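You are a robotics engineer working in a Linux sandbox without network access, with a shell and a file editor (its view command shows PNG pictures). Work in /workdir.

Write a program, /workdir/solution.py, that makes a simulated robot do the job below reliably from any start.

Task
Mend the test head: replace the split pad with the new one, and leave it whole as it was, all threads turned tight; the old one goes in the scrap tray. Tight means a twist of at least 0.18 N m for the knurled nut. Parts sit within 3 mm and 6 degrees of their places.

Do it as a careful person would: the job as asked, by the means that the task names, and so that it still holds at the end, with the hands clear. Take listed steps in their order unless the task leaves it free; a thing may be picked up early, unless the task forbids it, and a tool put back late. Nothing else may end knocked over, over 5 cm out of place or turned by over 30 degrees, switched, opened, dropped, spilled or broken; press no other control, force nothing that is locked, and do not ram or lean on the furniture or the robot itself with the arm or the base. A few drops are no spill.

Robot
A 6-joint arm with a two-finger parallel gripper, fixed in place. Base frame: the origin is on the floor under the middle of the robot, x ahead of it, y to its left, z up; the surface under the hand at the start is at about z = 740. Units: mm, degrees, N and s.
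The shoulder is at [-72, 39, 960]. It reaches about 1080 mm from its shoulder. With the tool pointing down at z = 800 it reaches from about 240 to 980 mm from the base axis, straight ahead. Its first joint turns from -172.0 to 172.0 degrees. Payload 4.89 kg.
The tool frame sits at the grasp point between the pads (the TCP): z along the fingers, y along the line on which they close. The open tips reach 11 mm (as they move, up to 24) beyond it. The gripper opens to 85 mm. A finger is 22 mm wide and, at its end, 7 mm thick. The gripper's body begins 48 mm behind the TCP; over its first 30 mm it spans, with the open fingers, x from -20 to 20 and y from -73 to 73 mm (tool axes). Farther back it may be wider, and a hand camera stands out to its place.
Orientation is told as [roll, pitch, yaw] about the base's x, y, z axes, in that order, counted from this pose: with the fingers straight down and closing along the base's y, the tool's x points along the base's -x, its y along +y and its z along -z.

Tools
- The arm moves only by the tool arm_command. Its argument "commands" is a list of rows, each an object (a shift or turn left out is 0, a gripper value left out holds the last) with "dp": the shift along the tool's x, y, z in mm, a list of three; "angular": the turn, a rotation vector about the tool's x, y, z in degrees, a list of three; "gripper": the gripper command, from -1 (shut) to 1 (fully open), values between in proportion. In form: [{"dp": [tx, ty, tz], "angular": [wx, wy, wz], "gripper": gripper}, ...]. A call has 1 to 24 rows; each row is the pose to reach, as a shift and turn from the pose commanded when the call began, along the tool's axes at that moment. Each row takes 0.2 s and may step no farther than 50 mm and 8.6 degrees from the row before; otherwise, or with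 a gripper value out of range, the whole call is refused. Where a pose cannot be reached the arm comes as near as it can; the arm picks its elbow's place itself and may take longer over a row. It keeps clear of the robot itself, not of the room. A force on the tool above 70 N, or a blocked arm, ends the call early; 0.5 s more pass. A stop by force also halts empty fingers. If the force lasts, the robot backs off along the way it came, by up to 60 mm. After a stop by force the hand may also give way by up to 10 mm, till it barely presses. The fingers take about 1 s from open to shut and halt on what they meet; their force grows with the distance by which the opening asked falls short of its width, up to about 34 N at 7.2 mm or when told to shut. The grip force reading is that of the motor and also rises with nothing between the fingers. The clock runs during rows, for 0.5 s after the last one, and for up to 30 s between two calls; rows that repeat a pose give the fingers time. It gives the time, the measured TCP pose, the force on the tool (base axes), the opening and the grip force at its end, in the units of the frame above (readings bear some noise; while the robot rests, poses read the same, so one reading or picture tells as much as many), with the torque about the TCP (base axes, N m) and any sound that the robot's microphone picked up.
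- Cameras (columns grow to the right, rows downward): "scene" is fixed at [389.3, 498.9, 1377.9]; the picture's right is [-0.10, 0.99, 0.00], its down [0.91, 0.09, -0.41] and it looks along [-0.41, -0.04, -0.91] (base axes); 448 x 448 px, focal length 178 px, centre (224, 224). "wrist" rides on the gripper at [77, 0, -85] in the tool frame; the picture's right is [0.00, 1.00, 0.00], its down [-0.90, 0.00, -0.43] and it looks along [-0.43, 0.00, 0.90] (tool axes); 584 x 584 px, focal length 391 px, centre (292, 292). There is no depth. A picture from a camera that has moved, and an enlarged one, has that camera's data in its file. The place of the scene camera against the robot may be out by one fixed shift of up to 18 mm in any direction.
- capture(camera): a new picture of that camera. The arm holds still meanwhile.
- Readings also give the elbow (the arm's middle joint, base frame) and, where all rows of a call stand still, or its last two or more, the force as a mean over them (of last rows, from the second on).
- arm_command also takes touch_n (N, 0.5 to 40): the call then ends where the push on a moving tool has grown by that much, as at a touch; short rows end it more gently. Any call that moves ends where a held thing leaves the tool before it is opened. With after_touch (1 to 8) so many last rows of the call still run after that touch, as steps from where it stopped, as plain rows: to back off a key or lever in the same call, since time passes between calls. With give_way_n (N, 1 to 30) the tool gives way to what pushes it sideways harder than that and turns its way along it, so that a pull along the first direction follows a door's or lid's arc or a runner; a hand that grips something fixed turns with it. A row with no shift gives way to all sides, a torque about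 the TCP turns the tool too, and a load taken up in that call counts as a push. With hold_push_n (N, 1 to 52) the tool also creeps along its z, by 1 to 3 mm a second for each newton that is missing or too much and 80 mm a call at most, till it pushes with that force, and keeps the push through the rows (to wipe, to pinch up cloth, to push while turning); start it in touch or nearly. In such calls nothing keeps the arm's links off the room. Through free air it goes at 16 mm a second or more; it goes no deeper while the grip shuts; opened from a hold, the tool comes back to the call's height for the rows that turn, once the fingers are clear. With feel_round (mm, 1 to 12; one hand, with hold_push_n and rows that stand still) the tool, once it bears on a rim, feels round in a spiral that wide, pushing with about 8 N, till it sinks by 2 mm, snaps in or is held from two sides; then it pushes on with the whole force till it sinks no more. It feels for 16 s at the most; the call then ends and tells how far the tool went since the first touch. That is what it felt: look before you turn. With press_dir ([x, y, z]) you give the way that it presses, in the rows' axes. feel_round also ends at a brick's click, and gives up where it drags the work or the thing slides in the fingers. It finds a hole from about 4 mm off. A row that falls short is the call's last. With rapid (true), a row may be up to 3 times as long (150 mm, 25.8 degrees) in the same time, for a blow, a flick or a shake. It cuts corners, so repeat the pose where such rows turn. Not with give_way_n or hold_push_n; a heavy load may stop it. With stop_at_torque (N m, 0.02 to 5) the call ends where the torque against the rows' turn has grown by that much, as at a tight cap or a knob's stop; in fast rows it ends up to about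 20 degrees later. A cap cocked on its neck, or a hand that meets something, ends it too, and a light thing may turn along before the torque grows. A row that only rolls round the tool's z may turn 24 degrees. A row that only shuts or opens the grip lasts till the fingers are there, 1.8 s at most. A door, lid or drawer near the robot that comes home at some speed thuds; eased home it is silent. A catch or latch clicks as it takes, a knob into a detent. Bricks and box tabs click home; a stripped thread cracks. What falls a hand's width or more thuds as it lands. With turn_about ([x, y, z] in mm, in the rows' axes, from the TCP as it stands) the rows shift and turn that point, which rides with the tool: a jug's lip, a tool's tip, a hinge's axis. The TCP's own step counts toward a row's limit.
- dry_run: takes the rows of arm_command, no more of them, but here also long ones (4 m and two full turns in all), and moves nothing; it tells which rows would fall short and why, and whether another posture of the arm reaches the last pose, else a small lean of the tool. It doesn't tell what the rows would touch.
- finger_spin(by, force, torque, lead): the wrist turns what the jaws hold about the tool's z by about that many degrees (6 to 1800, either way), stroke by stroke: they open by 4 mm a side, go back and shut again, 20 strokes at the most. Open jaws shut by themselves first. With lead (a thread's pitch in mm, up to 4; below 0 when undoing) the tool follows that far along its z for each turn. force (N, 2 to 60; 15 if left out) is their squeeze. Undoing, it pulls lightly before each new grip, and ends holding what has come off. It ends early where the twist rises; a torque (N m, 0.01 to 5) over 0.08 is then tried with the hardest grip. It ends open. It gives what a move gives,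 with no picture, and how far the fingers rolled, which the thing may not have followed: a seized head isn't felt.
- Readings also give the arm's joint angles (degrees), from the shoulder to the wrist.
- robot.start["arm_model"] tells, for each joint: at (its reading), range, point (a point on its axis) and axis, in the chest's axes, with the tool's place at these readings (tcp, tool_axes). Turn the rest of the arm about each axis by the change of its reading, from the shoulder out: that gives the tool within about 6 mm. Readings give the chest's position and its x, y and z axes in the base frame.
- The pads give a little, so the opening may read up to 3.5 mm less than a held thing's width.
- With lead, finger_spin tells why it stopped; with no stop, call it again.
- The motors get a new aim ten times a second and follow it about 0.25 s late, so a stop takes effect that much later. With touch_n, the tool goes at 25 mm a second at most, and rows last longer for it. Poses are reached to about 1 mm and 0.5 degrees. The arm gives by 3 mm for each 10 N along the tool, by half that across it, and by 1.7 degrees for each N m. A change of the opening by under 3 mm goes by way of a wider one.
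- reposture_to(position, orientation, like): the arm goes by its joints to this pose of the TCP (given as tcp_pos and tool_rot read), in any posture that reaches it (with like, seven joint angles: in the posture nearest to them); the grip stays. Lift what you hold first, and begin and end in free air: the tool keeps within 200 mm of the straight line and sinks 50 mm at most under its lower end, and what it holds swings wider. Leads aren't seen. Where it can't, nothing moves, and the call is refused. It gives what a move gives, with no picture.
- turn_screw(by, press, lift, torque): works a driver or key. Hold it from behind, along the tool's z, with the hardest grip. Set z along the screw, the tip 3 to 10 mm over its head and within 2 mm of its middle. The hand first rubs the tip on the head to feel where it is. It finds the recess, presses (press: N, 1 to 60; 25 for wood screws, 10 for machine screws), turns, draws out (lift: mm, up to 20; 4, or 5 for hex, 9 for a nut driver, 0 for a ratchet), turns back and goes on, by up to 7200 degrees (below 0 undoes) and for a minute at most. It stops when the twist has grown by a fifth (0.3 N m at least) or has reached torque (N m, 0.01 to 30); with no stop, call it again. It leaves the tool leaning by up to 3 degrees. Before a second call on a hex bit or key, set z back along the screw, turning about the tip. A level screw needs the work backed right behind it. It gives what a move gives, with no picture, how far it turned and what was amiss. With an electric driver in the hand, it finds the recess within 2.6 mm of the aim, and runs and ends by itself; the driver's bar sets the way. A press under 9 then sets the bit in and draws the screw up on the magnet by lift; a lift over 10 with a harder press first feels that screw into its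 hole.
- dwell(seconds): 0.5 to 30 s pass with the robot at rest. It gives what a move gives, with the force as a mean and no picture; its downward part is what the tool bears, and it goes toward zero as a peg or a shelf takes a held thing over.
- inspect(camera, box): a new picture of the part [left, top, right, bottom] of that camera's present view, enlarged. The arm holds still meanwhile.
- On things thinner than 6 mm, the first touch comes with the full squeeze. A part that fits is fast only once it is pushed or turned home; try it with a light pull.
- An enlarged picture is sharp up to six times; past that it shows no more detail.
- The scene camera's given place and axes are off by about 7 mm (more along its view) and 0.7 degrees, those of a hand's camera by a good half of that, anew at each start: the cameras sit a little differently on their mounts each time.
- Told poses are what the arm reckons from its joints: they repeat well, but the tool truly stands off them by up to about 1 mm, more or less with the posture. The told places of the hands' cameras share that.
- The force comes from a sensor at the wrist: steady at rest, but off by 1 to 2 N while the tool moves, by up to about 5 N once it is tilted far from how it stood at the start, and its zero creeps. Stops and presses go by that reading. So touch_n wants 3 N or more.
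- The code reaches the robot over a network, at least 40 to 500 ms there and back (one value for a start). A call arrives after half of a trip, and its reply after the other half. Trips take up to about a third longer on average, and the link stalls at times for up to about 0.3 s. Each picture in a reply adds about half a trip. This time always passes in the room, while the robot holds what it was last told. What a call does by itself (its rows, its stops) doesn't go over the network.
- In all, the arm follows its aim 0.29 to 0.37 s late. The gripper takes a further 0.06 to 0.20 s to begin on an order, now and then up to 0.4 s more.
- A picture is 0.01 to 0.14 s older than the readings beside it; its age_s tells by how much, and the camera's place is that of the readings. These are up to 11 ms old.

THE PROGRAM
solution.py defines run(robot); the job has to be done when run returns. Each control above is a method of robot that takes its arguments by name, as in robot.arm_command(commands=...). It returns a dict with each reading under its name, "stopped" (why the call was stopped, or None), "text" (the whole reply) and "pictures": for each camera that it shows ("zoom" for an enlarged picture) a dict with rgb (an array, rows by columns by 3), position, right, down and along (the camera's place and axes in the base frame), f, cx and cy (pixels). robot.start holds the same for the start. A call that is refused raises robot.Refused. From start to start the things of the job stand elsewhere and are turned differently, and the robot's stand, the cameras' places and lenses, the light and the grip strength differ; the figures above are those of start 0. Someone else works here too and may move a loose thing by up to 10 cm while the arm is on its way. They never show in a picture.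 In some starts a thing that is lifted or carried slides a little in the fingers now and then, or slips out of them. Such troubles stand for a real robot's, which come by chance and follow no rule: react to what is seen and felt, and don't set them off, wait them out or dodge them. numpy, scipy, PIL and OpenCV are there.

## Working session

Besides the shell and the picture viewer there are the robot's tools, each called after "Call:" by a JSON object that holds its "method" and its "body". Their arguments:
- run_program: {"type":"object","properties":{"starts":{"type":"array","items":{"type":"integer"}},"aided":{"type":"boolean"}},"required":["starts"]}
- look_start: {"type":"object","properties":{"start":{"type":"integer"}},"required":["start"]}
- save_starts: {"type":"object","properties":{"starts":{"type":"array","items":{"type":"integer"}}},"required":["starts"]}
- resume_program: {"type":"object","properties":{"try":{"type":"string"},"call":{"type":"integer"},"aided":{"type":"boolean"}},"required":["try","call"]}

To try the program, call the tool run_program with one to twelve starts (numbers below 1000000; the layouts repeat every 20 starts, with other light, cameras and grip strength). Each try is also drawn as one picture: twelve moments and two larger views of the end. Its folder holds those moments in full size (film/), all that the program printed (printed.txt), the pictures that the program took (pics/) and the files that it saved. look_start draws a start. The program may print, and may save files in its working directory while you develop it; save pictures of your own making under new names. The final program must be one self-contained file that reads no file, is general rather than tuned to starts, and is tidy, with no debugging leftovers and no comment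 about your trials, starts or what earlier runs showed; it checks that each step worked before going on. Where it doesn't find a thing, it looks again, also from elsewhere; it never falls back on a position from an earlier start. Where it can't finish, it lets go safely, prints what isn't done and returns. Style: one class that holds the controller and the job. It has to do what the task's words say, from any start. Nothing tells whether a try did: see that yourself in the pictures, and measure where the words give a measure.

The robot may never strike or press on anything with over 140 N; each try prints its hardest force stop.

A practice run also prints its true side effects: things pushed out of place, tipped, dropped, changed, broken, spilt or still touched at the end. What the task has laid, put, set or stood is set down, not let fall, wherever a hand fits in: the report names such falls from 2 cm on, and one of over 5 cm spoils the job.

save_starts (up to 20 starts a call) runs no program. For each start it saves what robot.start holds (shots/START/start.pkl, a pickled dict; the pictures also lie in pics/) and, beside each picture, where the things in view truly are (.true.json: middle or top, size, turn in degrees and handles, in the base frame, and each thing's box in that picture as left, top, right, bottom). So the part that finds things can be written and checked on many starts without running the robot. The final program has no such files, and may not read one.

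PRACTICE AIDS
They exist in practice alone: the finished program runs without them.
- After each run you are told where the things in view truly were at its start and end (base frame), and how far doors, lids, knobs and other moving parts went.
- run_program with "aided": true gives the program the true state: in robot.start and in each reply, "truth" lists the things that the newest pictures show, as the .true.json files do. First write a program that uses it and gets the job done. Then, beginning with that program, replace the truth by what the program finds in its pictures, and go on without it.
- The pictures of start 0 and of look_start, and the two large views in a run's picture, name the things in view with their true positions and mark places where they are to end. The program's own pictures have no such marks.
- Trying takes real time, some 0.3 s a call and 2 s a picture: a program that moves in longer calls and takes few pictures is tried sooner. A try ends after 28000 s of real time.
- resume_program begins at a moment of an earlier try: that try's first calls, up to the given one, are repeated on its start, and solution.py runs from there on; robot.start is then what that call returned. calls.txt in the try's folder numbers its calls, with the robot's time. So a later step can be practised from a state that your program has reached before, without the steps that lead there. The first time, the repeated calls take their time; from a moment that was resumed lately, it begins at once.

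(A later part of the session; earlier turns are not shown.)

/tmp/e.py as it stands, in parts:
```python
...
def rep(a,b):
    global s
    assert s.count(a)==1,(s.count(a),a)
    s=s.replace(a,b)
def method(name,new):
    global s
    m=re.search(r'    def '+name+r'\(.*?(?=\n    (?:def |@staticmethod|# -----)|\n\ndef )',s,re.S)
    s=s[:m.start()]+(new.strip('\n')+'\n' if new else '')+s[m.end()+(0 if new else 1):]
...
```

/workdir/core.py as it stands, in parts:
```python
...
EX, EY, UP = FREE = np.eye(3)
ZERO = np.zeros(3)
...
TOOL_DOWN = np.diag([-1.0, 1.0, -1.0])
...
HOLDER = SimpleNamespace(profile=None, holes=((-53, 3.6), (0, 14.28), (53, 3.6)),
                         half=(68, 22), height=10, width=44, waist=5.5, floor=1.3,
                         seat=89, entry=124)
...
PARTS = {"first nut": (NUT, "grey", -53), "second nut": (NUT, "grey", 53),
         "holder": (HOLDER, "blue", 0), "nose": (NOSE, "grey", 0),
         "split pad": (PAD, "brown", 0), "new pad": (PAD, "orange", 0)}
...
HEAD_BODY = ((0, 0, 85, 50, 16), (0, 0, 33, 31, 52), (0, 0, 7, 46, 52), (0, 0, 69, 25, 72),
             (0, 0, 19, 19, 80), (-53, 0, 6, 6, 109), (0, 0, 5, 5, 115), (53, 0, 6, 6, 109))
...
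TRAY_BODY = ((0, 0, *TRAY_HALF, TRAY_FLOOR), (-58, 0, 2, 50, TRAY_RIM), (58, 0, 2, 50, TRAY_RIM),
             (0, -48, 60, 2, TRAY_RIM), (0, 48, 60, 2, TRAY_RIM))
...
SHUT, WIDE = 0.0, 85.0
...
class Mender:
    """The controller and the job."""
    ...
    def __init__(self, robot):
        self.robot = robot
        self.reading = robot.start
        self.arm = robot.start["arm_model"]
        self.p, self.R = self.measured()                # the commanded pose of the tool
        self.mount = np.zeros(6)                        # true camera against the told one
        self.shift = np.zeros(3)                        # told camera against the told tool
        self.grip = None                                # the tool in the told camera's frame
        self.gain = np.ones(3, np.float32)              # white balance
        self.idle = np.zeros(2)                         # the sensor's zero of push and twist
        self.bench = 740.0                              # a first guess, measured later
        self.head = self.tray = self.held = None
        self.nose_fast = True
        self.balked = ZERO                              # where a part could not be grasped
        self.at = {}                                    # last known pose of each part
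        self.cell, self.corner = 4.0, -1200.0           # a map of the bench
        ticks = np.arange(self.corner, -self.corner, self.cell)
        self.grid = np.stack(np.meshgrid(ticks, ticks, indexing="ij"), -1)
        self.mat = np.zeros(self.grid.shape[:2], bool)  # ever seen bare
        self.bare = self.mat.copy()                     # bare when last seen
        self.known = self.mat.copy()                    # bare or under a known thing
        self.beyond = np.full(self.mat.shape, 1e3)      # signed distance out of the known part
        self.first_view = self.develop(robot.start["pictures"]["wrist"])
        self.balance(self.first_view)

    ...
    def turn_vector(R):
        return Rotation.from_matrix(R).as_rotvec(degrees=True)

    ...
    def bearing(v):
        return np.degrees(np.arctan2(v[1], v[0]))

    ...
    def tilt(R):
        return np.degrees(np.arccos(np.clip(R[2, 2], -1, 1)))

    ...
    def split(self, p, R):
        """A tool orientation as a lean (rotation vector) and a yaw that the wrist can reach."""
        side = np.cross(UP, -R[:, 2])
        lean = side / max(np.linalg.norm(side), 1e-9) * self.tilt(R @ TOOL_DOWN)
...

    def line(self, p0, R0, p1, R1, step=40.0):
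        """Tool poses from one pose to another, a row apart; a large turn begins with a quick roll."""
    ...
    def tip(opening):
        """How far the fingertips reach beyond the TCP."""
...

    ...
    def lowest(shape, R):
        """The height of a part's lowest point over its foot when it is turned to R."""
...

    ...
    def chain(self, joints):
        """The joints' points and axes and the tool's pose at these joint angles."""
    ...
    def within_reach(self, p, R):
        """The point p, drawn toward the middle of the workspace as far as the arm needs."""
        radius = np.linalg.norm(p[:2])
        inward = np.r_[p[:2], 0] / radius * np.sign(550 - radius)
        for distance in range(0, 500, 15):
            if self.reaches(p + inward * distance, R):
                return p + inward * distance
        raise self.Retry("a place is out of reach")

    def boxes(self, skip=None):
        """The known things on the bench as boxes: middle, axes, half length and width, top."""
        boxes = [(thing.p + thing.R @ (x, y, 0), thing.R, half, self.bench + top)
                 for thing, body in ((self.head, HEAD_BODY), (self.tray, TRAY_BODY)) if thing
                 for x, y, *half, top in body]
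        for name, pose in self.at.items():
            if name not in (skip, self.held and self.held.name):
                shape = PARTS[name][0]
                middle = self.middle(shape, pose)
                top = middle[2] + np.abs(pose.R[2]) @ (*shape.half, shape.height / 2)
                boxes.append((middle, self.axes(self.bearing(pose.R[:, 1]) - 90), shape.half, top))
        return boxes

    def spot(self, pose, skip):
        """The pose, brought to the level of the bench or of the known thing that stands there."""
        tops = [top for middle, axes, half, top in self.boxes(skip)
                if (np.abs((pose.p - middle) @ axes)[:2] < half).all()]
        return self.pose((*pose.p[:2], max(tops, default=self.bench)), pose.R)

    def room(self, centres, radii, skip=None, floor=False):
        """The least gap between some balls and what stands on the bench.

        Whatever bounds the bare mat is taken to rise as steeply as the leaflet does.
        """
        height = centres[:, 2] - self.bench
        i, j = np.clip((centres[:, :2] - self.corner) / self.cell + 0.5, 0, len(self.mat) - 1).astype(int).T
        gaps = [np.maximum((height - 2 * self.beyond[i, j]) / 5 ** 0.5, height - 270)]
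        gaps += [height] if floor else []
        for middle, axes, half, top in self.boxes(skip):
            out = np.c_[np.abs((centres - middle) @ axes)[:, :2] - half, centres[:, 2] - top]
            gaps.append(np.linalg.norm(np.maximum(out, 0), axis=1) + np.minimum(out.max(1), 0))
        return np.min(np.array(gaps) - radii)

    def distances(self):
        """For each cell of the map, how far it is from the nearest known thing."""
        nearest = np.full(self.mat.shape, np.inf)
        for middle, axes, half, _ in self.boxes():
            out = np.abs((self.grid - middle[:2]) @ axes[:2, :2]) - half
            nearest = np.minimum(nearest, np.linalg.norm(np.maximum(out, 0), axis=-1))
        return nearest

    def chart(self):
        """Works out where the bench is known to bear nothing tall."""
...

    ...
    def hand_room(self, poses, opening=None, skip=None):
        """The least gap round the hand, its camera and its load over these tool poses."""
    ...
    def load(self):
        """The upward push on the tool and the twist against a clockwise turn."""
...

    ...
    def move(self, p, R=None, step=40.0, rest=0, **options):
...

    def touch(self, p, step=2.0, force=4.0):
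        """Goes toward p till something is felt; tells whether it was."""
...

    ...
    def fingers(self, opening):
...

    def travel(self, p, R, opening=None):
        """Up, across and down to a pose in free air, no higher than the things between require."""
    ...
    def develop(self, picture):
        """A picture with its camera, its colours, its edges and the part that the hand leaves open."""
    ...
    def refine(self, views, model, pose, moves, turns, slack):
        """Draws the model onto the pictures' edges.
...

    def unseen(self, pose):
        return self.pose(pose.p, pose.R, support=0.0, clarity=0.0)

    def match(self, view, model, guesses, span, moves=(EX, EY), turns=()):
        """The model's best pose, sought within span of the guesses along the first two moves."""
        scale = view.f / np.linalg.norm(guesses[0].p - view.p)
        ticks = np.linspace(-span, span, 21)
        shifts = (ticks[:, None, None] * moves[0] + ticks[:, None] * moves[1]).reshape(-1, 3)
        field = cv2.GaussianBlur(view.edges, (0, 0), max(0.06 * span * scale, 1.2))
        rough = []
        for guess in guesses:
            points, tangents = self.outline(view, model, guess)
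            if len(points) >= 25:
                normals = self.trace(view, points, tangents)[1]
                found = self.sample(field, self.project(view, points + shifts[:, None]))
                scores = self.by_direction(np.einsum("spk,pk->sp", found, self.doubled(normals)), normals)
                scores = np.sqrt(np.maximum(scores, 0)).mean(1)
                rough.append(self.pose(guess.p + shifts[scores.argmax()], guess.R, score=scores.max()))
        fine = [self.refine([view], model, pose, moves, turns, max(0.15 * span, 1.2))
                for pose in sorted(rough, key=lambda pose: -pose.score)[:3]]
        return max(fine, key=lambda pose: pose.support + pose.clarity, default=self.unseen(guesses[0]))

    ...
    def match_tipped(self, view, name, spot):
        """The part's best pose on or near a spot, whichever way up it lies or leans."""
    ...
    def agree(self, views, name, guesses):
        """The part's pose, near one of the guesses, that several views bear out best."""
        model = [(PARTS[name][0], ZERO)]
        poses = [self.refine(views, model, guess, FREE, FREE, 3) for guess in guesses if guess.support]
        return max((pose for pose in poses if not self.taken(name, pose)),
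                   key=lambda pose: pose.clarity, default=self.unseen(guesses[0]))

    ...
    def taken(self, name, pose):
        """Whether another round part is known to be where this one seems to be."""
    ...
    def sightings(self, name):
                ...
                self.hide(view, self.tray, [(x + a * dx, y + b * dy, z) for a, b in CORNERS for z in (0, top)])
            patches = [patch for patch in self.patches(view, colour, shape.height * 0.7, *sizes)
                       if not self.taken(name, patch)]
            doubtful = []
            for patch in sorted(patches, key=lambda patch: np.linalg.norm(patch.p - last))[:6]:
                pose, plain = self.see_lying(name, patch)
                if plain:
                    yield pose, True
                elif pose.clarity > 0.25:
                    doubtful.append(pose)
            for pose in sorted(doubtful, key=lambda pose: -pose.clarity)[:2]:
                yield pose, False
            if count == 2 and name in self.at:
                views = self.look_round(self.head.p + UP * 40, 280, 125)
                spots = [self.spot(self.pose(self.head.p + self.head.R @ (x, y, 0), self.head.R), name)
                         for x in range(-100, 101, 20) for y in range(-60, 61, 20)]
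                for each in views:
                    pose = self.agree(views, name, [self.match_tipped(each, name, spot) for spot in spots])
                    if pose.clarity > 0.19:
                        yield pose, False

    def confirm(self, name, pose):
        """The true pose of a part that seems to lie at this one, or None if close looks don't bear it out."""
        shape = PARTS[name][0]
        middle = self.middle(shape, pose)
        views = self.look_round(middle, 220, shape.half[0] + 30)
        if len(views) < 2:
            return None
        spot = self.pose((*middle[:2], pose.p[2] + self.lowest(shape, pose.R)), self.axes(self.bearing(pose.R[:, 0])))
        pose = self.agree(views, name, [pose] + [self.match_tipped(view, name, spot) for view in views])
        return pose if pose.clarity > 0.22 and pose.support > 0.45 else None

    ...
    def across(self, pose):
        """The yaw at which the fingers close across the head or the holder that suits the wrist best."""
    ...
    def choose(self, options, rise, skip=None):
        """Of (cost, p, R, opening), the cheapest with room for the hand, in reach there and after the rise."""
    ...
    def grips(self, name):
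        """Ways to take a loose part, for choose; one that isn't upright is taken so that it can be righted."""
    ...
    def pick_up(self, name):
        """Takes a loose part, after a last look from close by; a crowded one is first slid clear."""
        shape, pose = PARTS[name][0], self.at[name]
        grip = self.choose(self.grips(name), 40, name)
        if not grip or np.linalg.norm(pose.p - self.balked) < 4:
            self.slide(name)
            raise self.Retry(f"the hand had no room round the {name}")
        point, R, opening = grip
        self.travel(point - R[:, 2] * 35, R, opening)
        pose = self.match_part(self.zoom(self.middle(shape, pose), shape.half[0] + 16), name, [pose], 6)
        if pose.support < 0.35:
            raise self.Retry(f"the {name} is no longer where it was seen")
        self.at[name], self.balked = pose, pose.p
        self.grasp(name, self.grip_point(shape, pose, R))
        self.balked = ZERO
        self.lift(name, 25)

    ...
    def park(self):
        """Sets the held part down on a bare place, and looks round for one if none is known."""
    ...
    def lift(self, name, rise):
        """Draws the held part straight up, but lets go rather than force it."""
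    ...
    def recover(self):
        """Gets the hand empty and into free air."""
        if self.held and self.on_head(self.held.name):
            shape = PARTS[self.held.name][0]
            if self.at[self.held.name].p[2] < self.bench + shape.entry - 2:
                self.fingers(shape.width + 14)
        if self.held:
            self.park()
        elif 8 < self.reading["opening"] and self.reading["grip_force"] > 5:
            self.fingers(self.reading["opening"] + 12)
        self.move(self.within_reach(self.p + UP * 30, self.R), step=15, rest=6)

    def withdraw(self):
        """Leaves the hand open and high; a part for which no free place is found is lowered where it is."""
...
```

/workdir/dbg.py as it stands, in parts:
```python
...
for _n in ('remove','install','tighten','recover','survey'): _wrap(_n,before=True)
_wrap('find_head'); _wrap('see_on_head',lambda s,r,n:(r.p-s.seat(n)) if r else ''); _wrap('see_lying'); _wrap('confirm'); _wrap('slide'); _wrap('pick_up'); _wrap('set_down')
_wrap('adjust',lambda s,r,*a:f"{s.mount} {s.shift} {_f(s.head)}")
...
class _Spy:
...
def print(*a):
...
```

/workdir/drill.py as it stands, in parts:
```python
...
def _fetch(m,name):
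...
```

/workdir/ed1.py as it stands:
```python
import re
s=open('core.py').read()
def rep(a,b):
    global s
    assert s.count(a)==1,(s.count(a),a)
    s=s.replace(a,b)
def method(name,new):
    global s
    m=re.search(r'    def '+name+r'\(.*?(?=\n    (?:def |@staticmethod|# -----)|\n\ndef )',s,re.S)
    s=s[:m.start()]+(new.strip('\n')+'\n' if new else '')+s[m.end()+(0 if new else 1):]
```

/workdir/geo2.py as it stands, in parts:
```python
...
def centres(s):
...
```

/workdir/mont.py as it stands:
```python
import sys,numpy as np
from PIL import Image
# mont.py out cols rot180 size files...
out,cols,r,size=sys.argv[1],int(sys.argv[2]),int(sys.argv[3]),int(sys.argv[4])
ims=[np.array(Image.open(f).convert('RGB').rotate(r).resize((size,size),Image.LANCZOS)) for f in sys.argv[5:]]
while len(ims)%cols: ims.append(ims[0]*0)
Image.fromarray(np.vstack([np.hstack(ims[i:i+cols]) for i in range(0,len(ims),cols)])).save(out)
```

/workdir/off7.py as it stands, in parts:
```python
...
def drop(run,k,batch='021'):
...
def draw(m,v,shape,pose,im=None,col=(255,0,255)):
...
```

View /workdir/a.png

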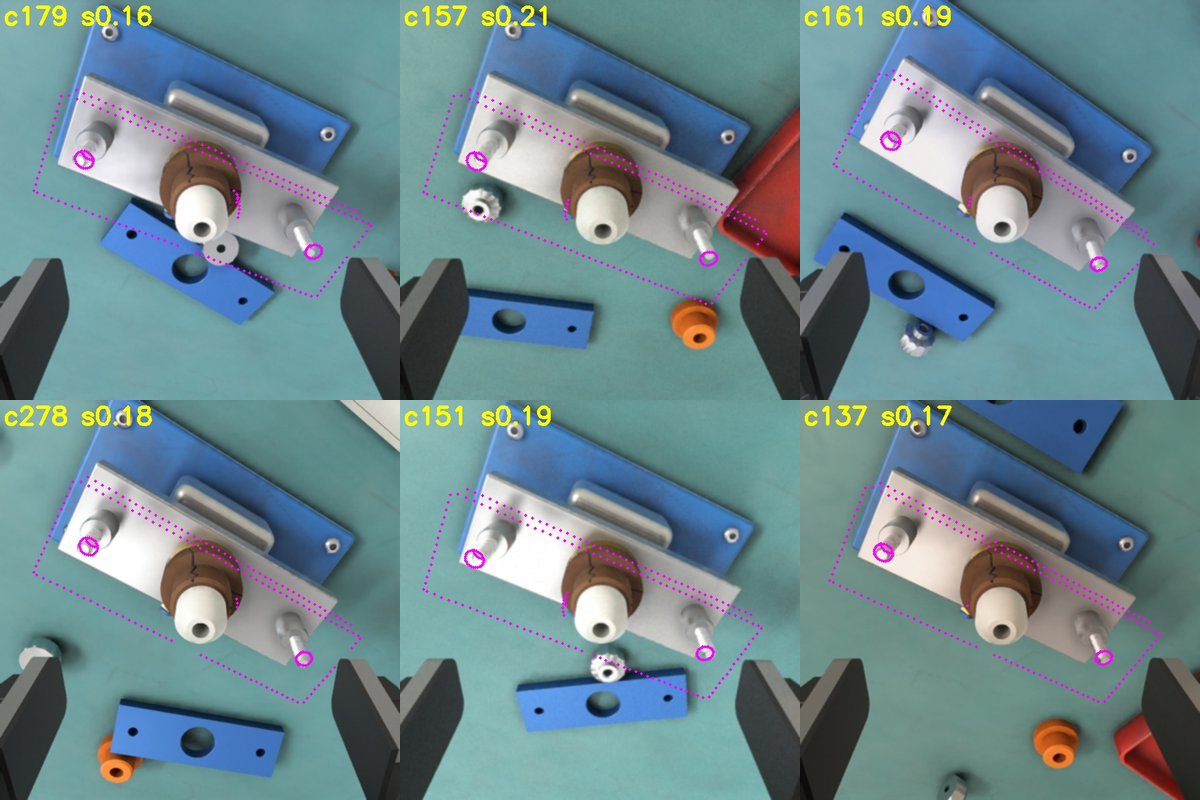

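```bash
cd /workdir && ls runs/024_start14/fit_10* runs/024_start16/fit_{18,19,20}* runs/024_start17/fit_25* runs/024_start13/fit_2[6-8]* 2>/dev/null | tr '\n' ' '; ls runs/024_start18/pics | grep png | tail -32 | tr '\n' ' '; python3 mont.py b.png 3 0 400 runs/024_start14/fit_094.jpg runs/024_start14/fit_107.jpg runs/024_start16/fit_187.jpg runs/024_start16/fit_201.jpg runs/024_start17/fit_254.jpg runs/024_start13/fit_266.jpg
```

```text
runs/024_start13/fit_264.jpg runs/024_start13/fit_266.jpg runs/024_start13/fit_269.jpg runs/024_start13/fit_270.jpg runs/024_start13/fit_280.jpg runs/024_start14/fit_101.jpg runs/024_start14/fit_107.jpg runs/024_start16/fit_184.jpg runs/024_start16/fit_187.jpg runs/024_start16/fit_193.jpg runs/024_start16/fit_201.jpg runs/024_start16/fit_207.jpg runs/024_start17/fit_254.jpg runs/024_start17/fit_257.jpg runs/024_start17/fit_259.jpg 125_wrist.png 128_wrist.png 129_zoom.png 131_wrist.png 132_zoom.png 133_zoom.png 134_zoom.png 136_zoom.png 139_zoom.png 141_zoom.png 143_zoom.png 145_zoom.png 148_zoom.png 151_wrist.png 153_wrist.png 155_wrist.png 157_wrist.png 159_wrist.png 161_wrist.png 162_zoom.png 165_zoom.png 167_zoom.png 169_zoom.png 172_wrist.png 173_zoom.png 174_zoom.png 177_wrist.png 179_wrist.png 181_wrist.png 183_wrist.png 184_zoom.png 186_wrist.png 
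```

View /workdir/b.png

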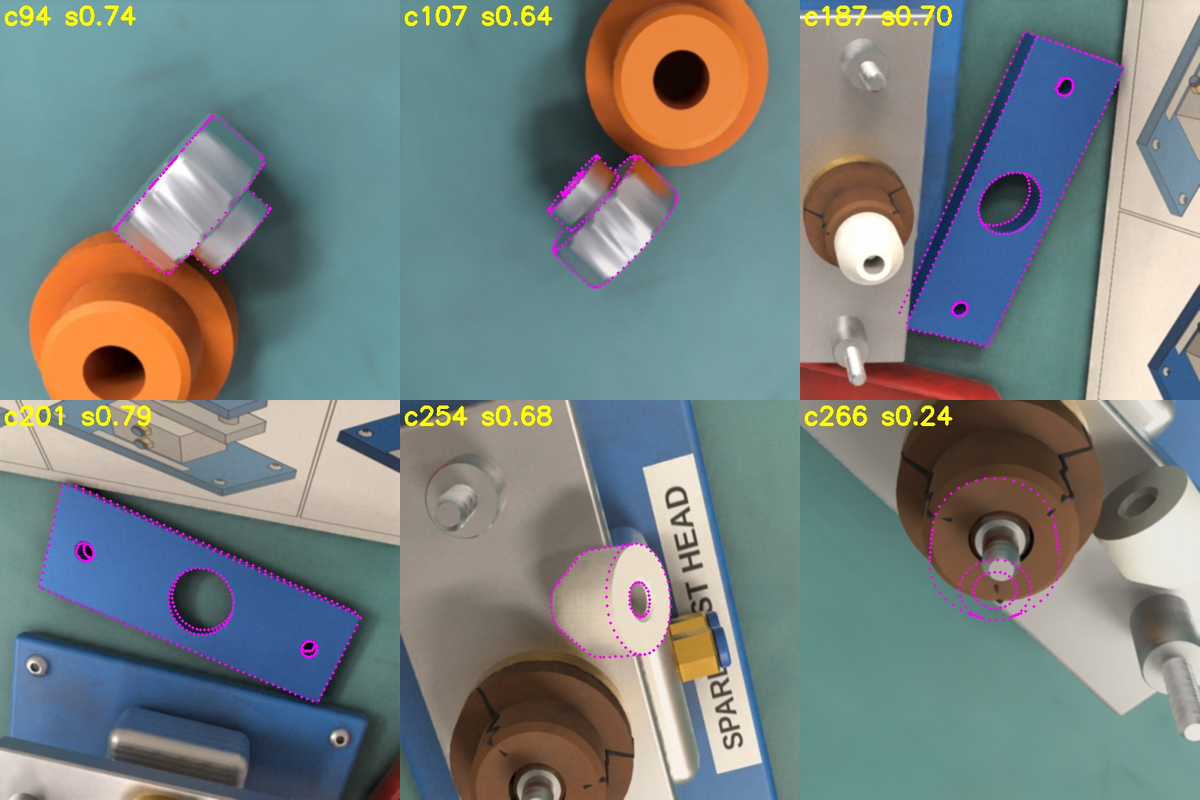

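```bash
cd /workdir && cp core.py core_v5.py && cat ed1.py - > /tmp/e.py <<'EOF'
method('reaches','''
    def wrist_at(self, p, R):
        """Where the wrist's joints are at this tool pose, or None if the arm doesn't get there at ease."""
        joints = np.array(self.reading["joint angles"], float)
        low, high = np.transpose(self.arm["range"])
        low, high = low + (6, 6, 0, 18, 6, 195, 6), high - (6, 6, 0, 12, 6, 15, 6)
        for aim_p, aim_R in self.line(self.p, self.R, p, R)[::2] + [(p, R)] * 5:
            points, axes, now_p, now_R = self.chain(joints)
            miss = np.r_[aim_p - now_p, 200 * np.radians(self.turn_vector(aim_R @ now_R.T))]
            jacobian = np.c_[np.cross(axes, now_p - points), 200 * axes].T
            change = np.degrees(np.linalg.lstsq(jacobian, miss, rcond=1e-3)[0])
            joints = np.clip(joints + np.clip(change, -25, 25), low, high)
        return points[4:6] if np.linalg.norm(miss) < 1 else None

    def reaches(self, p, R):
        """Whether the arm gets to this pose with its wrist clear of everything."""
        wrist = self.wrist_at(p, R)
        return wrist is not None and self.room(wrist, 65, floor=True) > 5 and wrist[0, 2] > self.bench + 110
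''')
rep('''            if self.reaches(p + inward * distance, R):''','''            if self.wrist_at(p + inward * distance, R) is not None:''')
rep('''        self.move(self.within_reach(self.p + UP * 30, self.R), step=15, rest=6)
''','''        self.move(self.within_reach(self.p + UP * 30, self.R), step=5, rest=6, touch_n=15)
''')
method('boxes','''
    def boxes(self, skip=None):
        """The known things on the bench as boxes with a half length and width, a corner radius and a top."""
        boxes = [self.pose(thing.p + thing.R @ (x, y, 0), thing.R, half=half, corner=0, top=self.bench + top)
                 for thing, body in ((self.head, HEAD_BODY), (self.tray, TRAY_BODY)) if thing
                 for x, y, *half, top in body]
        for name, pose in self.at.items():
            if name in (skip, self.held and self.held.name):
                continue
            shape = PARTS[name][0]
            if shape.profile and self.tilt(pose.R) < 5:
                boxes += [self.pose(pose.p, FREE, half=(r, r), corner=r, top=pose.p[2] + z) for r, z in shape.profile
                          if not any(wider >= r and higher > z for wider, higher in shape.profile)]
            else:
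                middle, axes = self.middle(shape, pose), self.axes(self.bearing(pose.R[:, 1]) - 90)
                top = middle[2] + np.abs(pose.R[2]) @ (*shape.half, shape.height / 2)
                boxes.append(self.pose(middle, axes, half=shape.half, corner=0, top=top))
        return boxes

    @staticmethod
    def margin(box, points):
        """How far these points lie outside a box, seen from above."""
        out = np.abs((points[..., :2] - box.p[:2]) @ box.R[:2, :2]) - box.half + box.corner
        return np.linalg.norm(np.maximum(out, 0), axis=-1) + np.minimum(out.max(-1), 0) - box.corner
''')
rep('''        tops = [top for middle, axes, half, top in self.boxes(skip)
                if (np.abs((pose.p - middle) @ axes)[:2] < half).all()]
''','''        tops = [box.top for box in self.boxes(skip) if self.margin(box, pose.p) < 0]
''')
rep('''        for middle, axes, half, top in self.boxes(skip):
            out = np.c_[np.abs((centres - middle) @ axes)[:, :2] - half, centres[:, 2] - top]
''','''        for box in self.boxes(skip):
            out = np.c_[self.margin(box, centres), centres[:, 2] - box.top]
''')
rep('''        nearest = np.full(self.mat.shape, np.inf)
        for middle, axes, half, _ in self.boxes():
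            out = np.abs((self.grid - middle[:2]) @ axes[:2, :2]) - half
            nearest = np.minimum(nearest, np.linalg.norm(np.maximum(out, 0), axis=-1))
        return nearest
''','''        nearest = np.full(self.mat.shape, np.inf)
        for box in self.boxes():
            nearest = np.minimum(nearest, self.margin(box, self.grid))
        return nearest
''')
rep('''"""Takes a loose part, after a last look from close by; a crowded one is first slid clear."""''','''"""Takes a loose part, after a last look from close by; a crowded one is first got into the open."""''')
rep('''            self.slide(name)
            raise''','''            self.balked = ZERO
            if not self.carry_clear(name):
                self.slide(name)
            raise''')
method('slide','''
    def carry_clear(self, name):
        """Takes a part wherever the fingers fit round it and sets it down as it lay; tells whether it did."""
        shape, pose = PARTS[name][0], self.at[name]
        middle, options = self.middle(shape, pose), []
        ways = [(self.bearing(pose.R[:, 2]) + turn, 0) for turn in range(0, 360, 15)]
        if shape is HOLDER:
            ways = [(self.across(pose) + turn, along) for turn in (0, 180) for along in (-55, -30, 30, 55)]
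        for yaw, along in ways:
            R = self.axes(yaw) @ TOOL_DOWN
            sideways = np.roll(R.T, 1, axis=0) @ pose.R
            near, far = self.lowest(shape, sideways), -self.lowest(shape, -sideways)
            point = middle + pose.R[:, 0] * along + UP * (self.tip(far - near) - 3.5)
            point += R[:, 1] * ((near + far) / 2 - (point - pose.p) @ R[:, 1])
            options.append((10 * (far - near) + abs(along), point, R, far - near + 6))
        choice = self.choose(options, 40, name)
        if not choice:
            return False
        point, R, opening = choice
        self.travel(point + UP * 35, R, opening)
        if self.touch(point, step=5, force=6) and self.p[2] > point[2] + 2.5:
            self.move(point + UP * 35, step=15)
            return False
        foot = np.r_[middle[:2], pose.p[2] + self.lowest(shape, pose.R)]
        self.held = self.pose(R.T @ (foot - point), TOOL_DOWN, name=name)
        self.fingers(SHUT)
        self.lift(name, 25)
        self.park()
        return True

    def slide(self, name):
        """With the shut fingers on a part, or in the holder's middle hole, slides it into the open."""
        shape, pose = PARTS[name][0], self.at[name]
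        middle, hull, ground = self.middle(shape, pose), self.hull(shape, pose), pose.p[2] + self.lowest(shape, pose.R)
        ways = [self.axes(yaw)[:, 0] * (35 if shape is HOLDER else 18) for yaw in range(0, 360, 20)]
        ways = [way for way in ways if abs(self.spot(self.pose(middle + way, pose.R), name).p[2] - ground) < 5]
        top = middle[2] if shape is HOLDER else pose.p[2] - self.lowest(shape, -pose.R)
        point = np.r_[middle[:2], top + self.tip(SHUT) - 2.5]
        choice = self.choose([(0, point, self.axes(self.across(pose) + turn) @ TOOL_DOWN, SHUT)
                              for turn in (0, 45, -45, 90, -90)], 30, name)
        if choice and ways:
            way = max(ways, key=lambda way: sum(self.room(each + way * [[0.5], [1]], 0, name) for each in hull))
            self.travel(point + UP * 30, choice[1], SHUT)
            if self.touch(point):
                self.move(self.p - UP * 1.5, step=1.5)
            self.touch(self.p + way, force=12)
            self.move(self.p + UP * 30, step=10)
''')
open('core.py','w').write(s)
EOF
python3 /tmp/e.py && python3 -c "import core" && awk 'length>120{print FNR": "length}' core.py; sed -i "s/_wrap('slide');/_wrap('slide'); _wrap('carry_clear');/" dbg.py; cat off7.py | head -30; sed -n '1,12p' runs/024_start13/calls.txt
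```

```text
import pickle, glob, sys, time, numpy as np, cv2
from types import SimpleNamespace
import core
from core import *
np.set_printoptions(suppress=True,precision=2,linewidth=200)
def drop(run,k,batch='021'):
    name,tr,shots,d=pickle.load(open(f'runs/{batch}_start{run}/drop_{k}.pkl','rb'))
    m=Mender.__new__(Mender); m.__dict__.update(d)
    t=np.arange(m.corner,-m.corner,m.cell); m.grid=np.stack(np.meshgrid(t,t,indexing='ij'),-1)
    def view(i,j):
        v=SimpleNamespace(**shots[i][j]); v.rgb=v.rgb.astype(np.float32)
        v.hsv=cv2.cvtColor(v.rgb*m.gain/255,cv2.COLOR_RGB2HSV); v.hsv[...,0]=(v.hsv[...,0]+40)%360-40
        v.tone=22*np.sqrt(v.rgb+10); v.edges=m.edge_field(v.tone); return v
    return m,name,tr,view
def draw(m,v,shape,pose,im=None,col=(255,0,255)):
    im=np.clip(v.rgb,0,255).astype(np.uint8)[...,::-1].copy() if im is None else im
    pts=m.outline(v,[(shape,np.zeros(3))],pose)[0]
    for u in (m.project(v,pts) if len(pts) else []): cv2.circle(im,(int(round(u[0])),int(round(u[1]))),2,col,-1)
    return im
if __name__=='__main__':
    ims=[]
    for run,k in((7,8),(5,5)):
        m,name,tr,view=drop(run,k)
        for i in range(3):
            v=view(i,1); im=np.clip(v.rgb,0,255).astype(np.uint8)[...,::-1].copy()
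            for x,y,a,b,top in HEAD_BODY:
                c=m.project(v,m.head.p+np.array([(x+a,y+b,top),(x-a,y+b,top),(x-a,y-b,top),(x+a,y-b,top)])@m.head.R.T)
                cv2.polylines(im,[c.round().astype(np.int32)],True,(0,255,255),1)
            ims.append(cv2.resize(im,(620,620),interpolation=cv2.INTER_AREA))
    print(v.rgb.shape)
1 4.1 s arm_command
2 4.2 s capture
3 5.4 s inspect
4 7.5 s arm_command
5 7.6 s capture
6 10.1 s arm_command
7 10.2 s capture
8 12.8 s arm_command
9 12.9 s inspect
10 16.1 s arm_command
11 16.2 s inspect
12 18.0 s arm_command
```

```bash
cd /workdir && cat > off9.py <<'EOF'
from off7 import *
class Done(Exception): pass
for batch,run,k in (('024',14,1),('024',16,2),('024',17,3),('024',13,3),('024',1,4),('024',1,5)):
    m,name,tr,view=drop(run,k,batch); shape=PARTS[name][0]
    c=np.array(tr[0]['centre'])
    best=None
    for j in (1,0):
        v=view(0,j); sp=m.spot(m.pose(c,m.axes(tr[0]['yaw'])),name)
        p=m.match_tipped(v,name,sp)
        if best is None or p.clarity>best.clarity: best=p
    p=best; d=c-m.middle(shape,p)
    print(run,name,'true tilt',tr[0].get('tilt'),'fit',round(m.tilt(p.R)),d,round(p.support,2),round(p.clarity,2))
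    p.p=p.p+d; m.at[name]=p; t=time.time(); m.chart(); t1=time.time()
    g=m.choose(m.grips(name),40,name)
    print('   grip',g and (g[0]-c,m.split(g[0],g[1]),g[2]),'chart %.2f choose %.2f'%(t1-t,time.time()-t1))
    def tv(p,R,o=None): print('   travel',p-c,m.split(p,R),o, 'room',m.hand_room([(p-UP*(35 if o else 30),R)],o,name)); raise Done
    m.travel=tv
    for f in (m.carry_clear,m.slide):
        try: print('  ',f.__name__,f(name))
        except Done: pass
EOF
python3 off9.py
```

```text
14 second nut true tilt 90 fit 91 [ 0.32 -1.38 -4.08] 0.68 0.43
   grip None chart 0.65 choose 0.04
   travel [-0.51 -0.47 54.91] (array([ 0., -0.,  0.]), np.float64(-47.72614969811133)) 28.758150421891443 room 7.420532573343717
   travel [ 0.    0.   64.62] (array([ 0., -0.,  0.]), np.float64(207.32736087519413)) 0.0 room 9.020415666972678
16 holder true tilt 170 fit 10 [-0.83 -0.05  0.24] 0.75 0.69
   grip None chart 0.66 choose 0.03
   travel [-52.27  16.89  50.15] (array([ 0., -0.,  0.]), np.float64(-18.746669731043667)) 49.42300624941254 room 6.908893606790741
   travel [ 0.  0. 51.] (array([ 0., -0.,  0.]), np.float64(-63.74666973104365)) 0.0 room 5.252011360062095
17 nose true tilt 122 fit 124 [-0.35  0.79 -1.71] 0.85 0.69
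   grip None chart 0.61 choose 0.04
   travel [-0.46 -1.44 54.85] (array([ 0., -0.,  0.]), np.float64(162.41741254474977)) 30.006349571699772 room 0.17609481741907373
   travel [ 0.    0.   64.75] (array([ 0., -0.,  0.]), np.float64(33.40476423754605)) 0.0 room 6.462371110223582
13 nose true tilt 90 fit 85 [ 1.23  1.01 -3.42] 0.92 0.65
   grip None chart 0.63 choose 0.04
   travel [ 0.13 -1.02 54.91] (array([ 0., -0.,  0.]), np.float64(187.1652355824843)) 28.869112199152845 room 1.4239753631031817
   travel [ 0.    0.   61.55] (array([ 0., -0.,  0.]), np.float64(126.64075152075262)) 0.0 room 5.2705535930183665
1 nose true tilt 0 fit 2 [ 0.44  0.78 -3.55] 0.79 0.58
   grip (array([ 0.07,  0.07, 16.3 ]), (array([ 0., -0.,  0.]), np.float64(-1.9357185121393954)), 38.8) chart 0.65 choose 0.57
   travel [ 0.    0.08 54.99] (array([ 0., -0.,  0.]), np.float64(-0.8015036550335637)) 27.191308315114753 room -1.1095453777432627
   travel [ 0.    0.   60.15] (array([ 0., -0.,  0.]), np.float64(-5.000519786239742)) 0.0 room -0.36176353892932944
1 split pad true tilt 16 fit 15 [-0.94 -0.16  0.93] 0.77 0.59
   grip (array([-11.98,  -3.17,  17.96]), (array([ 11.5, -43.5,   0. ]), np.float64(194.81156193172322)), 44.6) chart 0.60 choose 0.05
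   travel [-0.   -0.55 53.71] (array([ 0., -0.,  0.]), np.float64(179.8115619317232)) 44.61450526399295 room 5.817587760786262
   travel [ 0.    0.   66.16] (array([ 0., -0.,  0.]), np.float64(86.54631151301459)) 0.0 room 7.74869415845647
```

```bash
cd /workdir && cat off8.py | head -40; sed -n '266,284p' runs/024_start13/calls.txt | tr '\n' ';'; ls runs/024_start13/pics | grep png | tail -30 | tr '\n' ' '; cat runs/024_start13/pics/$(ls runs/024_start13/pics | grep zoom.*json | grep -v true | tail -1) | head -c 600
```

```text
from off7 import *
import os
cases=[(1,3),(2,2),(3,3),(5,1),(5,5),(6,5),(7,8),(8,2),(9,2),(10,2),(11,2),(0,2),(8,1),(8,4),(7,5),(4,1)]
part=int(sys.argv[1])
for run,k in cases[part::2]:
    m,name,tr,view=drop(run,k); shape=PARTS[name][0]
    T=[np.array(t['centre']) for t in tr]
    print(run,k,name,[(((t-m.head.p)@m.head.R).round().tolist(),u.get('tilt')) for t,u in zip(T,tr)])
    V=[view(i,1) for i in range(3)]
    for i in (0,):
        v=V[i]; t0=time.time(); res=[]; f=f'/tmp/scan_{run}_{k}_{i}.pkl'
        if os.path.exists(f): res=pickle.load(open(f,'rb'))
        else:
          for x in range(-100,101,20):
            for y in range(-60,61,20):
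                p=m.head.p+m.head.R@(x,y,0); p[2]=m.level(p,name)
                sight=(v.p-p)/np.linalg.norm(v.p-p)
                r=m.match_part(v,name,m.poses_on(shape,m.pose(p,m.head.R),np.arange(0,181,22.5),22.5),10,(EX,EY,sight),(EX,EY,UP))
                r.mid=r.p+r.R[:,2]*shape.height/2; res.append(r)
          pickle.dump(res,open(f,'wb'))
        out=[]
        for r in sorted(res,key=lambda r:-r.clarity*(r.support>0)):
            if all(np.linalg.norm(r.mid-o.mid)>12 for o in out): out.append(r)
        for r in out[:5]:
            q=m.refine(V,[(shape,np.zeros(3))],r,(EX,EY,UP),(EX,EY,UP),3); q.mid=q.p+q.R[:,2]*shape.height/2
            print('    ',' -> '.join(f"{r.clarity:.2f}/{r.support:.2f}{((r.mid-m.head.p)@m.head.R).round().astype(int).tolist()}t{m.tilt(r.R):.0f}{'*' if any(np.linalg.norm(r.mid-t)<12 for t in T) else ''}" for r in (r,q)),flush=True)
266 574.9 s inspect;267 576.7 s arm_command;268 576.8 s capture;269 577.4 s inspect;270 578.2 s inspect;271 581.2 s arm_command;272 581.3 s capture;273 583.9 s arm_command;274 584.1 s capture;275 586.6 s arm_command;276 586.9 s inspect;277 589.2 s arm_command;278 589.3 s inspect;279 591.6 s arm_command;280 591.7 s inspect;281 625.0 s arm_command;282 625.1 s capture;283 627.5 s arm_command;284 627.6 s capture;277_zoom.png 280_zoom.png 284_zoom.png 300_wrist.png 301_zoom.png 302_wrist.png 304_zoom.png 306_zoom.png 308_wrist.png 309_zoom.png 310_zoom.png 312_wrist.png 314_wrist.png 316_zoom.png 318_zoom.png 320_zoom.png 324_wrist.png 326_wrist.png 328_wrist.png 330_wrist.png 332_wrist.png 334_wrist.png 335_zoom.png 337_wrist.png 339_wrist.png 341_wrist.png 343_wrist.png 344_zoom.png 346_wrist.png 348_wrist.png {"position": [56.4, 311.4, 1108.5], "right": [-0.9458, 0.3249, 0.0002], "down": [0.2929, 0.8522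, 0.4336], "along": [0.1407, 0.4101, -0.9011], "f": 2379.8, "cx": 1210.6, "cy": -1192.3, "age_s": 0.034}
```

```bash
cd /workdir && cat > off10.py <<'EOF'
from off7 import *
import json
from PIL import Image
m,name,tr,view=drop(13,3,'024'); shape=PARTS[name][0]; c=np.array(tr[0]['centre'])
def pic(n):
    j=json.load(open(f'runs/024_start13/pics/{n}_zoom.json')); j['rgb']=np.array(Image.open(f'runs/024_start13/pics/{n}_zoom.png').convert('RGB')); return m.develop(j)
V=[pic(n) for n in (316,318,320)]
ims=[]
for v in V:
    res=[m.match_tipped(v,name,m.spot(m.pose(m.head.p+m.head.R@(x,y,0),m.head.R),name)) for x in (-40,-20) for y in (-20,0)]
    for r in res:
        q=m.refine(V,[(shape,ZERO)],r,FREE,FREE,3)
        print([f"{(m.middle(shape,r)-c).round()} t{m.tilt(r.R):.0f} {r.support:.2f}/{r.clarity:.2f}" for r in (r,q)])
    ims.append(cv2.resize(draw(m,v,shape,max(res,key=lambda r:r.clarity)),(560,560),interpolation=cv2.INTER_AREA))
cv2.imwrite('a.png',np.hstack(ims))
EOF
python3 off10.py
```

```text
['[-0.  1.  4.] t92 0.83/0.15', '[-0. -0. -0.] t89 0.68/0.18']
['[-21.  14.  -1.] t90 0.44/0.18', '[-21.  15.   2.] t84 0.29/0.04']
['[-0.  1.  4.] t92 0.83/0.15', '[-0. -0. -0.] t89 0.68/0.18']
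['[ 3.  8. -5.] t98 0.50/0.20', '[ 2.  8. -1.] t99 0.20/0.05']
['[-1. -2.  4.] t89 0.94/0.56', '[-0. -0. -0.] t89 0.68/0.18']
['[-22.  17.  -6.] t94 0.50/0.18', '[-23.  17.  -9.] t92 0.28/0.07']
['[-1. -2.  4.] t89 0.94/0.56', '[-0. -0. -0.] t89 0.68/0.18']
['[ 8. 21. 13.] t73 0.63/0.19', '[10. 22. 11.] t72 0.30/0.04']
['[ 0. -0.  2.] t89 0.60/0.24', '[-0. -0. -0.] t89 0.68/0.18']
['[-21.   3.   1.] t63 0.69/0.29', '[-22.   3.  -1.] t63 0.30/0.10']
['[ 0. -0.  2.] t89 0.59/0.24', '[-0. -0. -0.] t89 0.68/0.18']
['[19. 13. -0.] t47 0.00/0.00', '[20. 13. -2.] t39 0.29/0.05']
```

View /workdir/a.png

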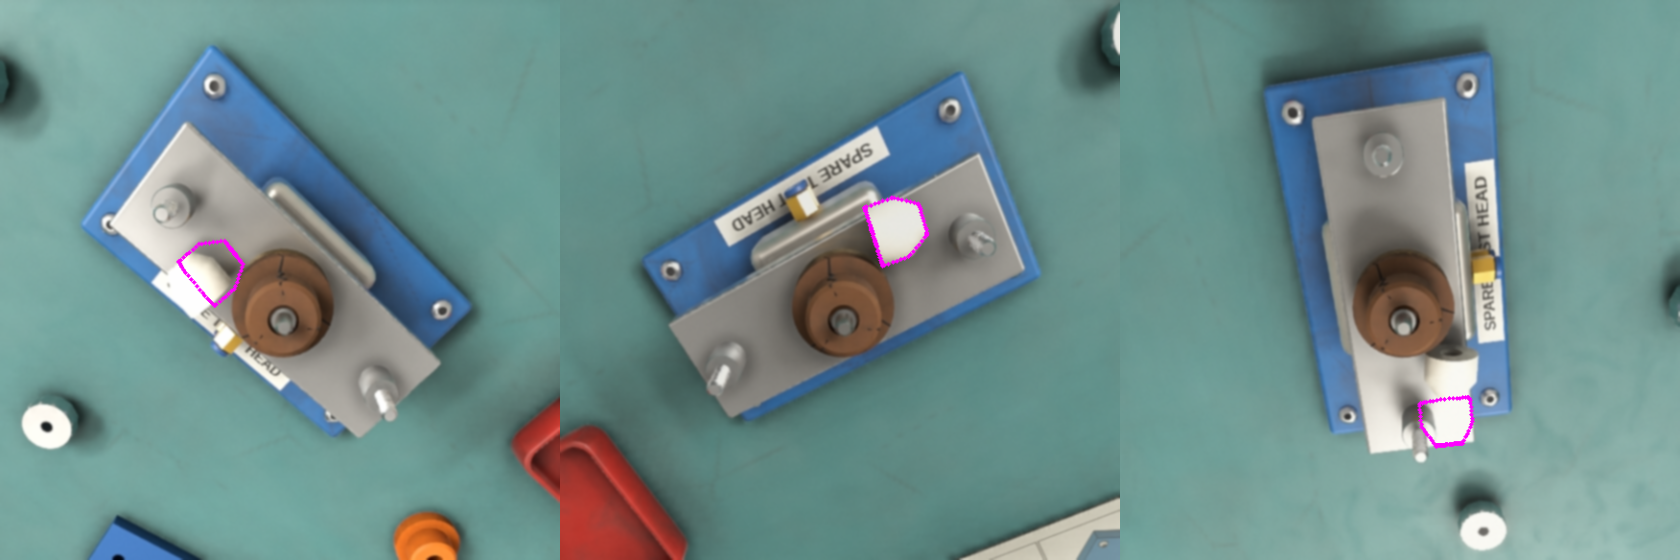

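```bash
cd /workdir && ls /tmp/scan_*_0.pkl | wc -l; cat > off11.py <<'EOF'
from off7 import *
import os
cases=[(1,3),(2,2),(3,3),(5,1),(5,5),(6,5),(7,8),(8,2),(9,2),(10,2),(11,2),(0,2),(8,1),(8,4),(7,5),(4,1)]
for run,k in cases[int(sys.argv[1])::2]:
    m,name,tr,view=drop(run,k); shape=PARTS[name][0]
    T=[np.array(t['centre']) for t in tr]
    V=[view(i,1) for i in range(3)]
    res=pickle.load(open(f'/tmp/scan_{run}_{k}_0.pkl','rb'))
    Q=[m.refine(V,[(shape,ZERO)],r,FREE,FREE,3) for r in res if r.support]
    Q=[q for q in Q if not m.taken(name,q)]
    good=lambda q:any(np.linalg.norm(m.middle(shape,q)-t)<12 for t in T)
    f=lambda L:' '.join(f"{q.support:.2f}/{q.clarity:.2f}" for q in sorted(L,key=lambda q:-q.support-q.clarity)[:2])
    print(run,k,name,'TRUE',f([q for q in Q if good(q)]),'FALSE',f([q for q in Q if not good(q)]),flush=True)
EOF
(python3 off11.py 0 > /tmp/o0 2>&1 & python3 off11.py 1 > /tmp/o1 2>&1; wait); cat /tmp/o0 /tmp/o1; grep -h "confirm" runs/02[24]_*/log.txt | grep -v None | sed -E 's/.*confirm ([a-z ]+) <.*tilt([0-9]+)\.[0-9] s([0-9./]+)> *$/\1 t\2 \3/' | sort -u | tr '\n' ';'
```

```text
16
1 3 second nut TRUE 0.63/0.45 0.38/0.23 FALSE 0.40/0.14 0.35/0.12
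3 3 second nut TRUE 0.62/0.29 FALSE 0.38/0.11 0.32/0.12
5 5 nose TRUE 0.74/0.56 0.38/0.16 FALSE 0.47/0.11 0.48/0.10
7 8 split pad TRUE 0.76/0.58 0.39/0.19 FALSE 0.39/0.17 0.35/0.10
9 2 second nut TRUE 0.60/0.28 0.31/0.10 FALSE 0.36/0.12 0.37/0.10
11 2 second nut TRUE 0.47/0.25 0.31/0.09 FALSE 0.42/0.13 0.35/0.11
8 1 first nut TRUE  FALSE 0.34/0.13 0.34/0.13
7 5 nose TRUE  FALSE 0.50/0.11 0.46/0.13
2 2 second nut TRUE 0.60/0.42 0.59/0.43 FALSE 0.33/0.11 0.32/0.11
5 1 first nut TRUE 0.66/0.53 0.66/0.53 FALSE 0.41/0.12 0.38/0.13
6 5 nose TRUE 0.67/0.54 FALSE 0.48/0.09 0.39/0.11
8 2 second nut TRUE 0.55/0.43 0.49/0.35 FALSE 0.34/0.13 0.37/0.08
10 2 second nut TRUE 0.61/0.45 0.61/0.44 FALSE 0.39/0.12 0.31/0.10
0 2 second nut TRUE 0.61/0.39 FALSE 0.37/0.12 0.35/0.09
8 4 nose TRUE  FALSE 0.49/0.10 0.49/0.10
4 1 first nut TRUE 0.22/0.05 FALSE 0.33/0.14 0.27/0.11
first nut t0 0.47/0.35;first nut t0 0.47/0.38;first nut t0 0.64/0.49;first nut t1 0.44/0.34;first nut t1 0.45/0.32;first nut t1 0.48/0.38;first nut t1 0.50/0.39;first nut t17 0.46/0.34;first nut t179 0.57/0.40;first nut t179 0.59/0.41;first nut t179 0.61/0.48;first nut t18 0.43/0.33;first nut t18 0.45/0.30;first nut t18 0.47/0.31;first nut t18 0.47/0.32;first nut t18 0.47/0.36;first nut t19 0.44/0.32;first nut t19 0.44/0.35;first nut t19 0.46/0.31;first nut t19 0.46/0.34;first nut t2 0.46/0.35;first nut t3 0.45/0.33;first nut t3 0.47/0.36;first nut t43 0.63/0.42;first nut t8 0.47/0.38;first nut t89 0.59/0.32;first nut t89 0.61/0.32;first nut t89 0.61/0.33;first nut t89 0.63/0.29;first nut t90 0.59/0.32;first nut t90 0.60/0.29;first nut t90 0.60/0.30;first nut t90 0.61/0.33;first nut t90 0.62/0.28;first nut t90 0.62/0.37;first nut t90 0.63/0.29;first nut t90 0.63/0.32;first nut t90 0.64/0.30;first nut t90 0.65/0.36;first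 nut t90 0.67/0.30;first nut t90 0.67/0.33;first nut t90 0.68/0.32;first nut t91 0.55/0.28;holder t0 0.60/0.49;holder t0 0.61/0.53;holder t0 0.69/0.57;holder t0 0.70/0.60;holder t1 0.64/0.48;holder t1 0.65/0.52;holder t1 0.66/0.50;holder t1 0.66/0.56;holder t1 0.67/0.55;holder t1 0.69/0.55;holder t10 0.66/0.56;new pad t0 0.66/0.56;new pad t0 0.76/0.70;new pad t0 0.78/0.72;new pad t0 0.79/0.70;new pad t179 0.65/0.55;nose t0 0.85/0.73;nose t122 0.58/0.45;nose t122 0.58/0.46;nose t122 0.59/0.43;nose t122 0.60/0.47;nose t122 0.60/0.49;nose t122 0.62/0.47;nose t122 0.62/0.48;nose t127 0.63/0.49;nose t90 0.76/0.48;second nut t0 0.63/0.48;second nut t0 0.66/0.46;second nut t1 0.44/0.34;second nut t15 0.42/0.30;second nut t17 0.44/0.29;second nut t179 0.56/0.38;second nut t179 0.58/0.41;second nut t179 0.58/0.45;second nut t179 0.60/0.44;second nut t179 0.62/0.48;second nut t179 0.63/0.47;second nut t18 0.45/0.34;second nut t18 0.47/0.31;second nut t19 0.42/0.33;second nut t19 0.43/0.32;second nut t2 0.44/0.34;second nut t2 0.63/0.48;second nut t3 0.45/0.32;second nut t42 0.66/0.48;second nut t42 0.66/0.50;second nut t42 0.69/0.52;second nut t42 0.70/0.51;second nut t42 0.72/0.56;second nut t42 0.74/0.54;second nut t43 0.64/0.42;second nut t43 0.77/0.60;second nut t43 0.80/0.63;second nut t89 0.56/0.25;second nut t89 0.61/0.29;second nut t89 0.61/0.36;second nut t89 0.62/0.29;second nut t89 0.63/0.26;second nut t89 0.68/0.41;second nut t90 0.58/0.35;second nut t90 0.62/0.35;second nut t90 0.64/0.30;second nut t90 0.66/0.29;second nut t90 0.66/0.36;second nut t90 0.66/0.37;second nut t90 0.67/0.28;second nut t90 0.67/0.30;second nut t90 0.67/0.32;split pad t111 0.68/0.49;split pad t15 0.81/0.66;
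```

```bash
cd /workdir && cat ed1.py - > /tmp/e.py <<'EOF'
rep('''    def unseen(self, pose):
        return self.pose(pose.p, pose.R, support=0.0, clarity=0.0)
''','''    def unseen(self, pose):
        return self.pose(pose.p, pose.R, support=0.0, clarity=0.0)

    @staticmethod
    def evidence(pose):
        return pose.support + pose.clarity
''')
rep('key=lambda pose: pose.support + pose.clarity, default','key=self.evidence, default')
rep('''        return max((pose for pose in poses if not self.taken(name, pose)),
                   key=lambda pose: pose.clarity, default=self.unseen(guesses[0]))''','''        poses = [pose for pose in poses if not self.taken(name, pose)]
        return max(poses, key=self.evidence, default=self.unseen(guesses[0]))''')
rep('if pose.clarity > 0.19:','if self.evidence(pose) > 0.62:')
rep('return pose if pose.clarity > 0.22 and pose.support > 0.45 else None','return pose if self.evidence(pose) > 0.7 else None')
rep('elif pose.clarity > 0.25:','elif pose.clarity > 0.14 and self.evidence(pose) > 0.7:')
rep('sorted(doubtful, key=lambda pose: -pose.clarity)[:2]','sorted(doubtful, key=self.evidence, reverse=True)[:3]')
open('core.py','w').write(s)
EOF
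python3 /tmp/e.py && python3 -c "import core"
cat > redrill.py <<'EOF'

def run(robot):
    import glob
    here=np.array(robot.start['tcp_pos']); rgb=robot.start['pictures']['wrist']['rgb'].astype(float); best=None
    for f in glob.glob(DROPS):
        name,tr,shots,d=pickle.load(open(f,'rb')); im=shots[0][0]['rgb']
        if im.shape==rgb.shape:
            e=np.abs(im-rgb).mean()+np.linalg.norm(d['p']-here)
            if best is None or e<best[0]: best=(e,f,name,d)
    e,f,name,d=best; print('from',f,name)
    m=Mender.__new__(Mender); m.__dict__.update(d); m.robot=_Spy(robot); m.reading=robot.start
    t=np.arange(m.corner,-m.corner,m.cell); m.grid=np.stack(np.meshgrid(t,t,indexing='ij'),-1)
    m.first_view=m.develop(robot.start['pictures']['wrist'])
    if _fetch(m,name): m.park(); print('FETCHED')
    m.withdraw()
EOF
(cat core.py dbg.py drill.py redrill.py; echo "DROPS='/workdir/runs/024_start*/drop_*.pkl'") > solution.py; sed -n 87p runs/024_start14/calls.txt; sed -n 175p runs/024_start16/calls.txt
```

```text
87 233.8 s capture
175 463.2 s capture
```

Call:
{"method": "resume_program", "body": {"try": "024_start14", "call": 87, "aided": true}}

```text
start 14: the program ran to its end; ended at 380 s after 84 calls; force stops 0; side effects: none; picture: runs/025_start14/film.png
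truly, at the start (base frame, mm): backing ring middle [328.0, 685.0, 816.0], turned 0.0 degrees; new pad middle [367.0, 527.0, 752.0], turned -126.0 degrees; pad holder middle [328.0, 685.0, 834.0], turned 0.0 degrees; centring nose middle [328.0, 685.0, 855.0], turned 0.0 degrees; knurled nut middle [275.0, 685.0, 848.0], turned 0.0 degrees; knurled nut middle [381.0, 685.0, 848.0], turned 0.0 degrees; split pad middle [328.0, 685.0, 832.0], turned 0.0 degrees; scrap top [538.0, 706.0, 744.0], turned 85.0 degrees
truly, at the end (base frame, mm): pad holder middle [328.0, 685.0, 834.0], turned 0.0 degrees; knurled nut middle [252.0, 556.0, 749.0], turned -90.0 degrees; knurled nut middle [172.0, 577.0, 749.0], turned 12.0 degrees; scrap top [538.0, 706.0, 744.0], turned 85.0 degrees
c0 from /workdir/runs/024_start14/drop_1.pkl second nut
c82 FETCHED
```

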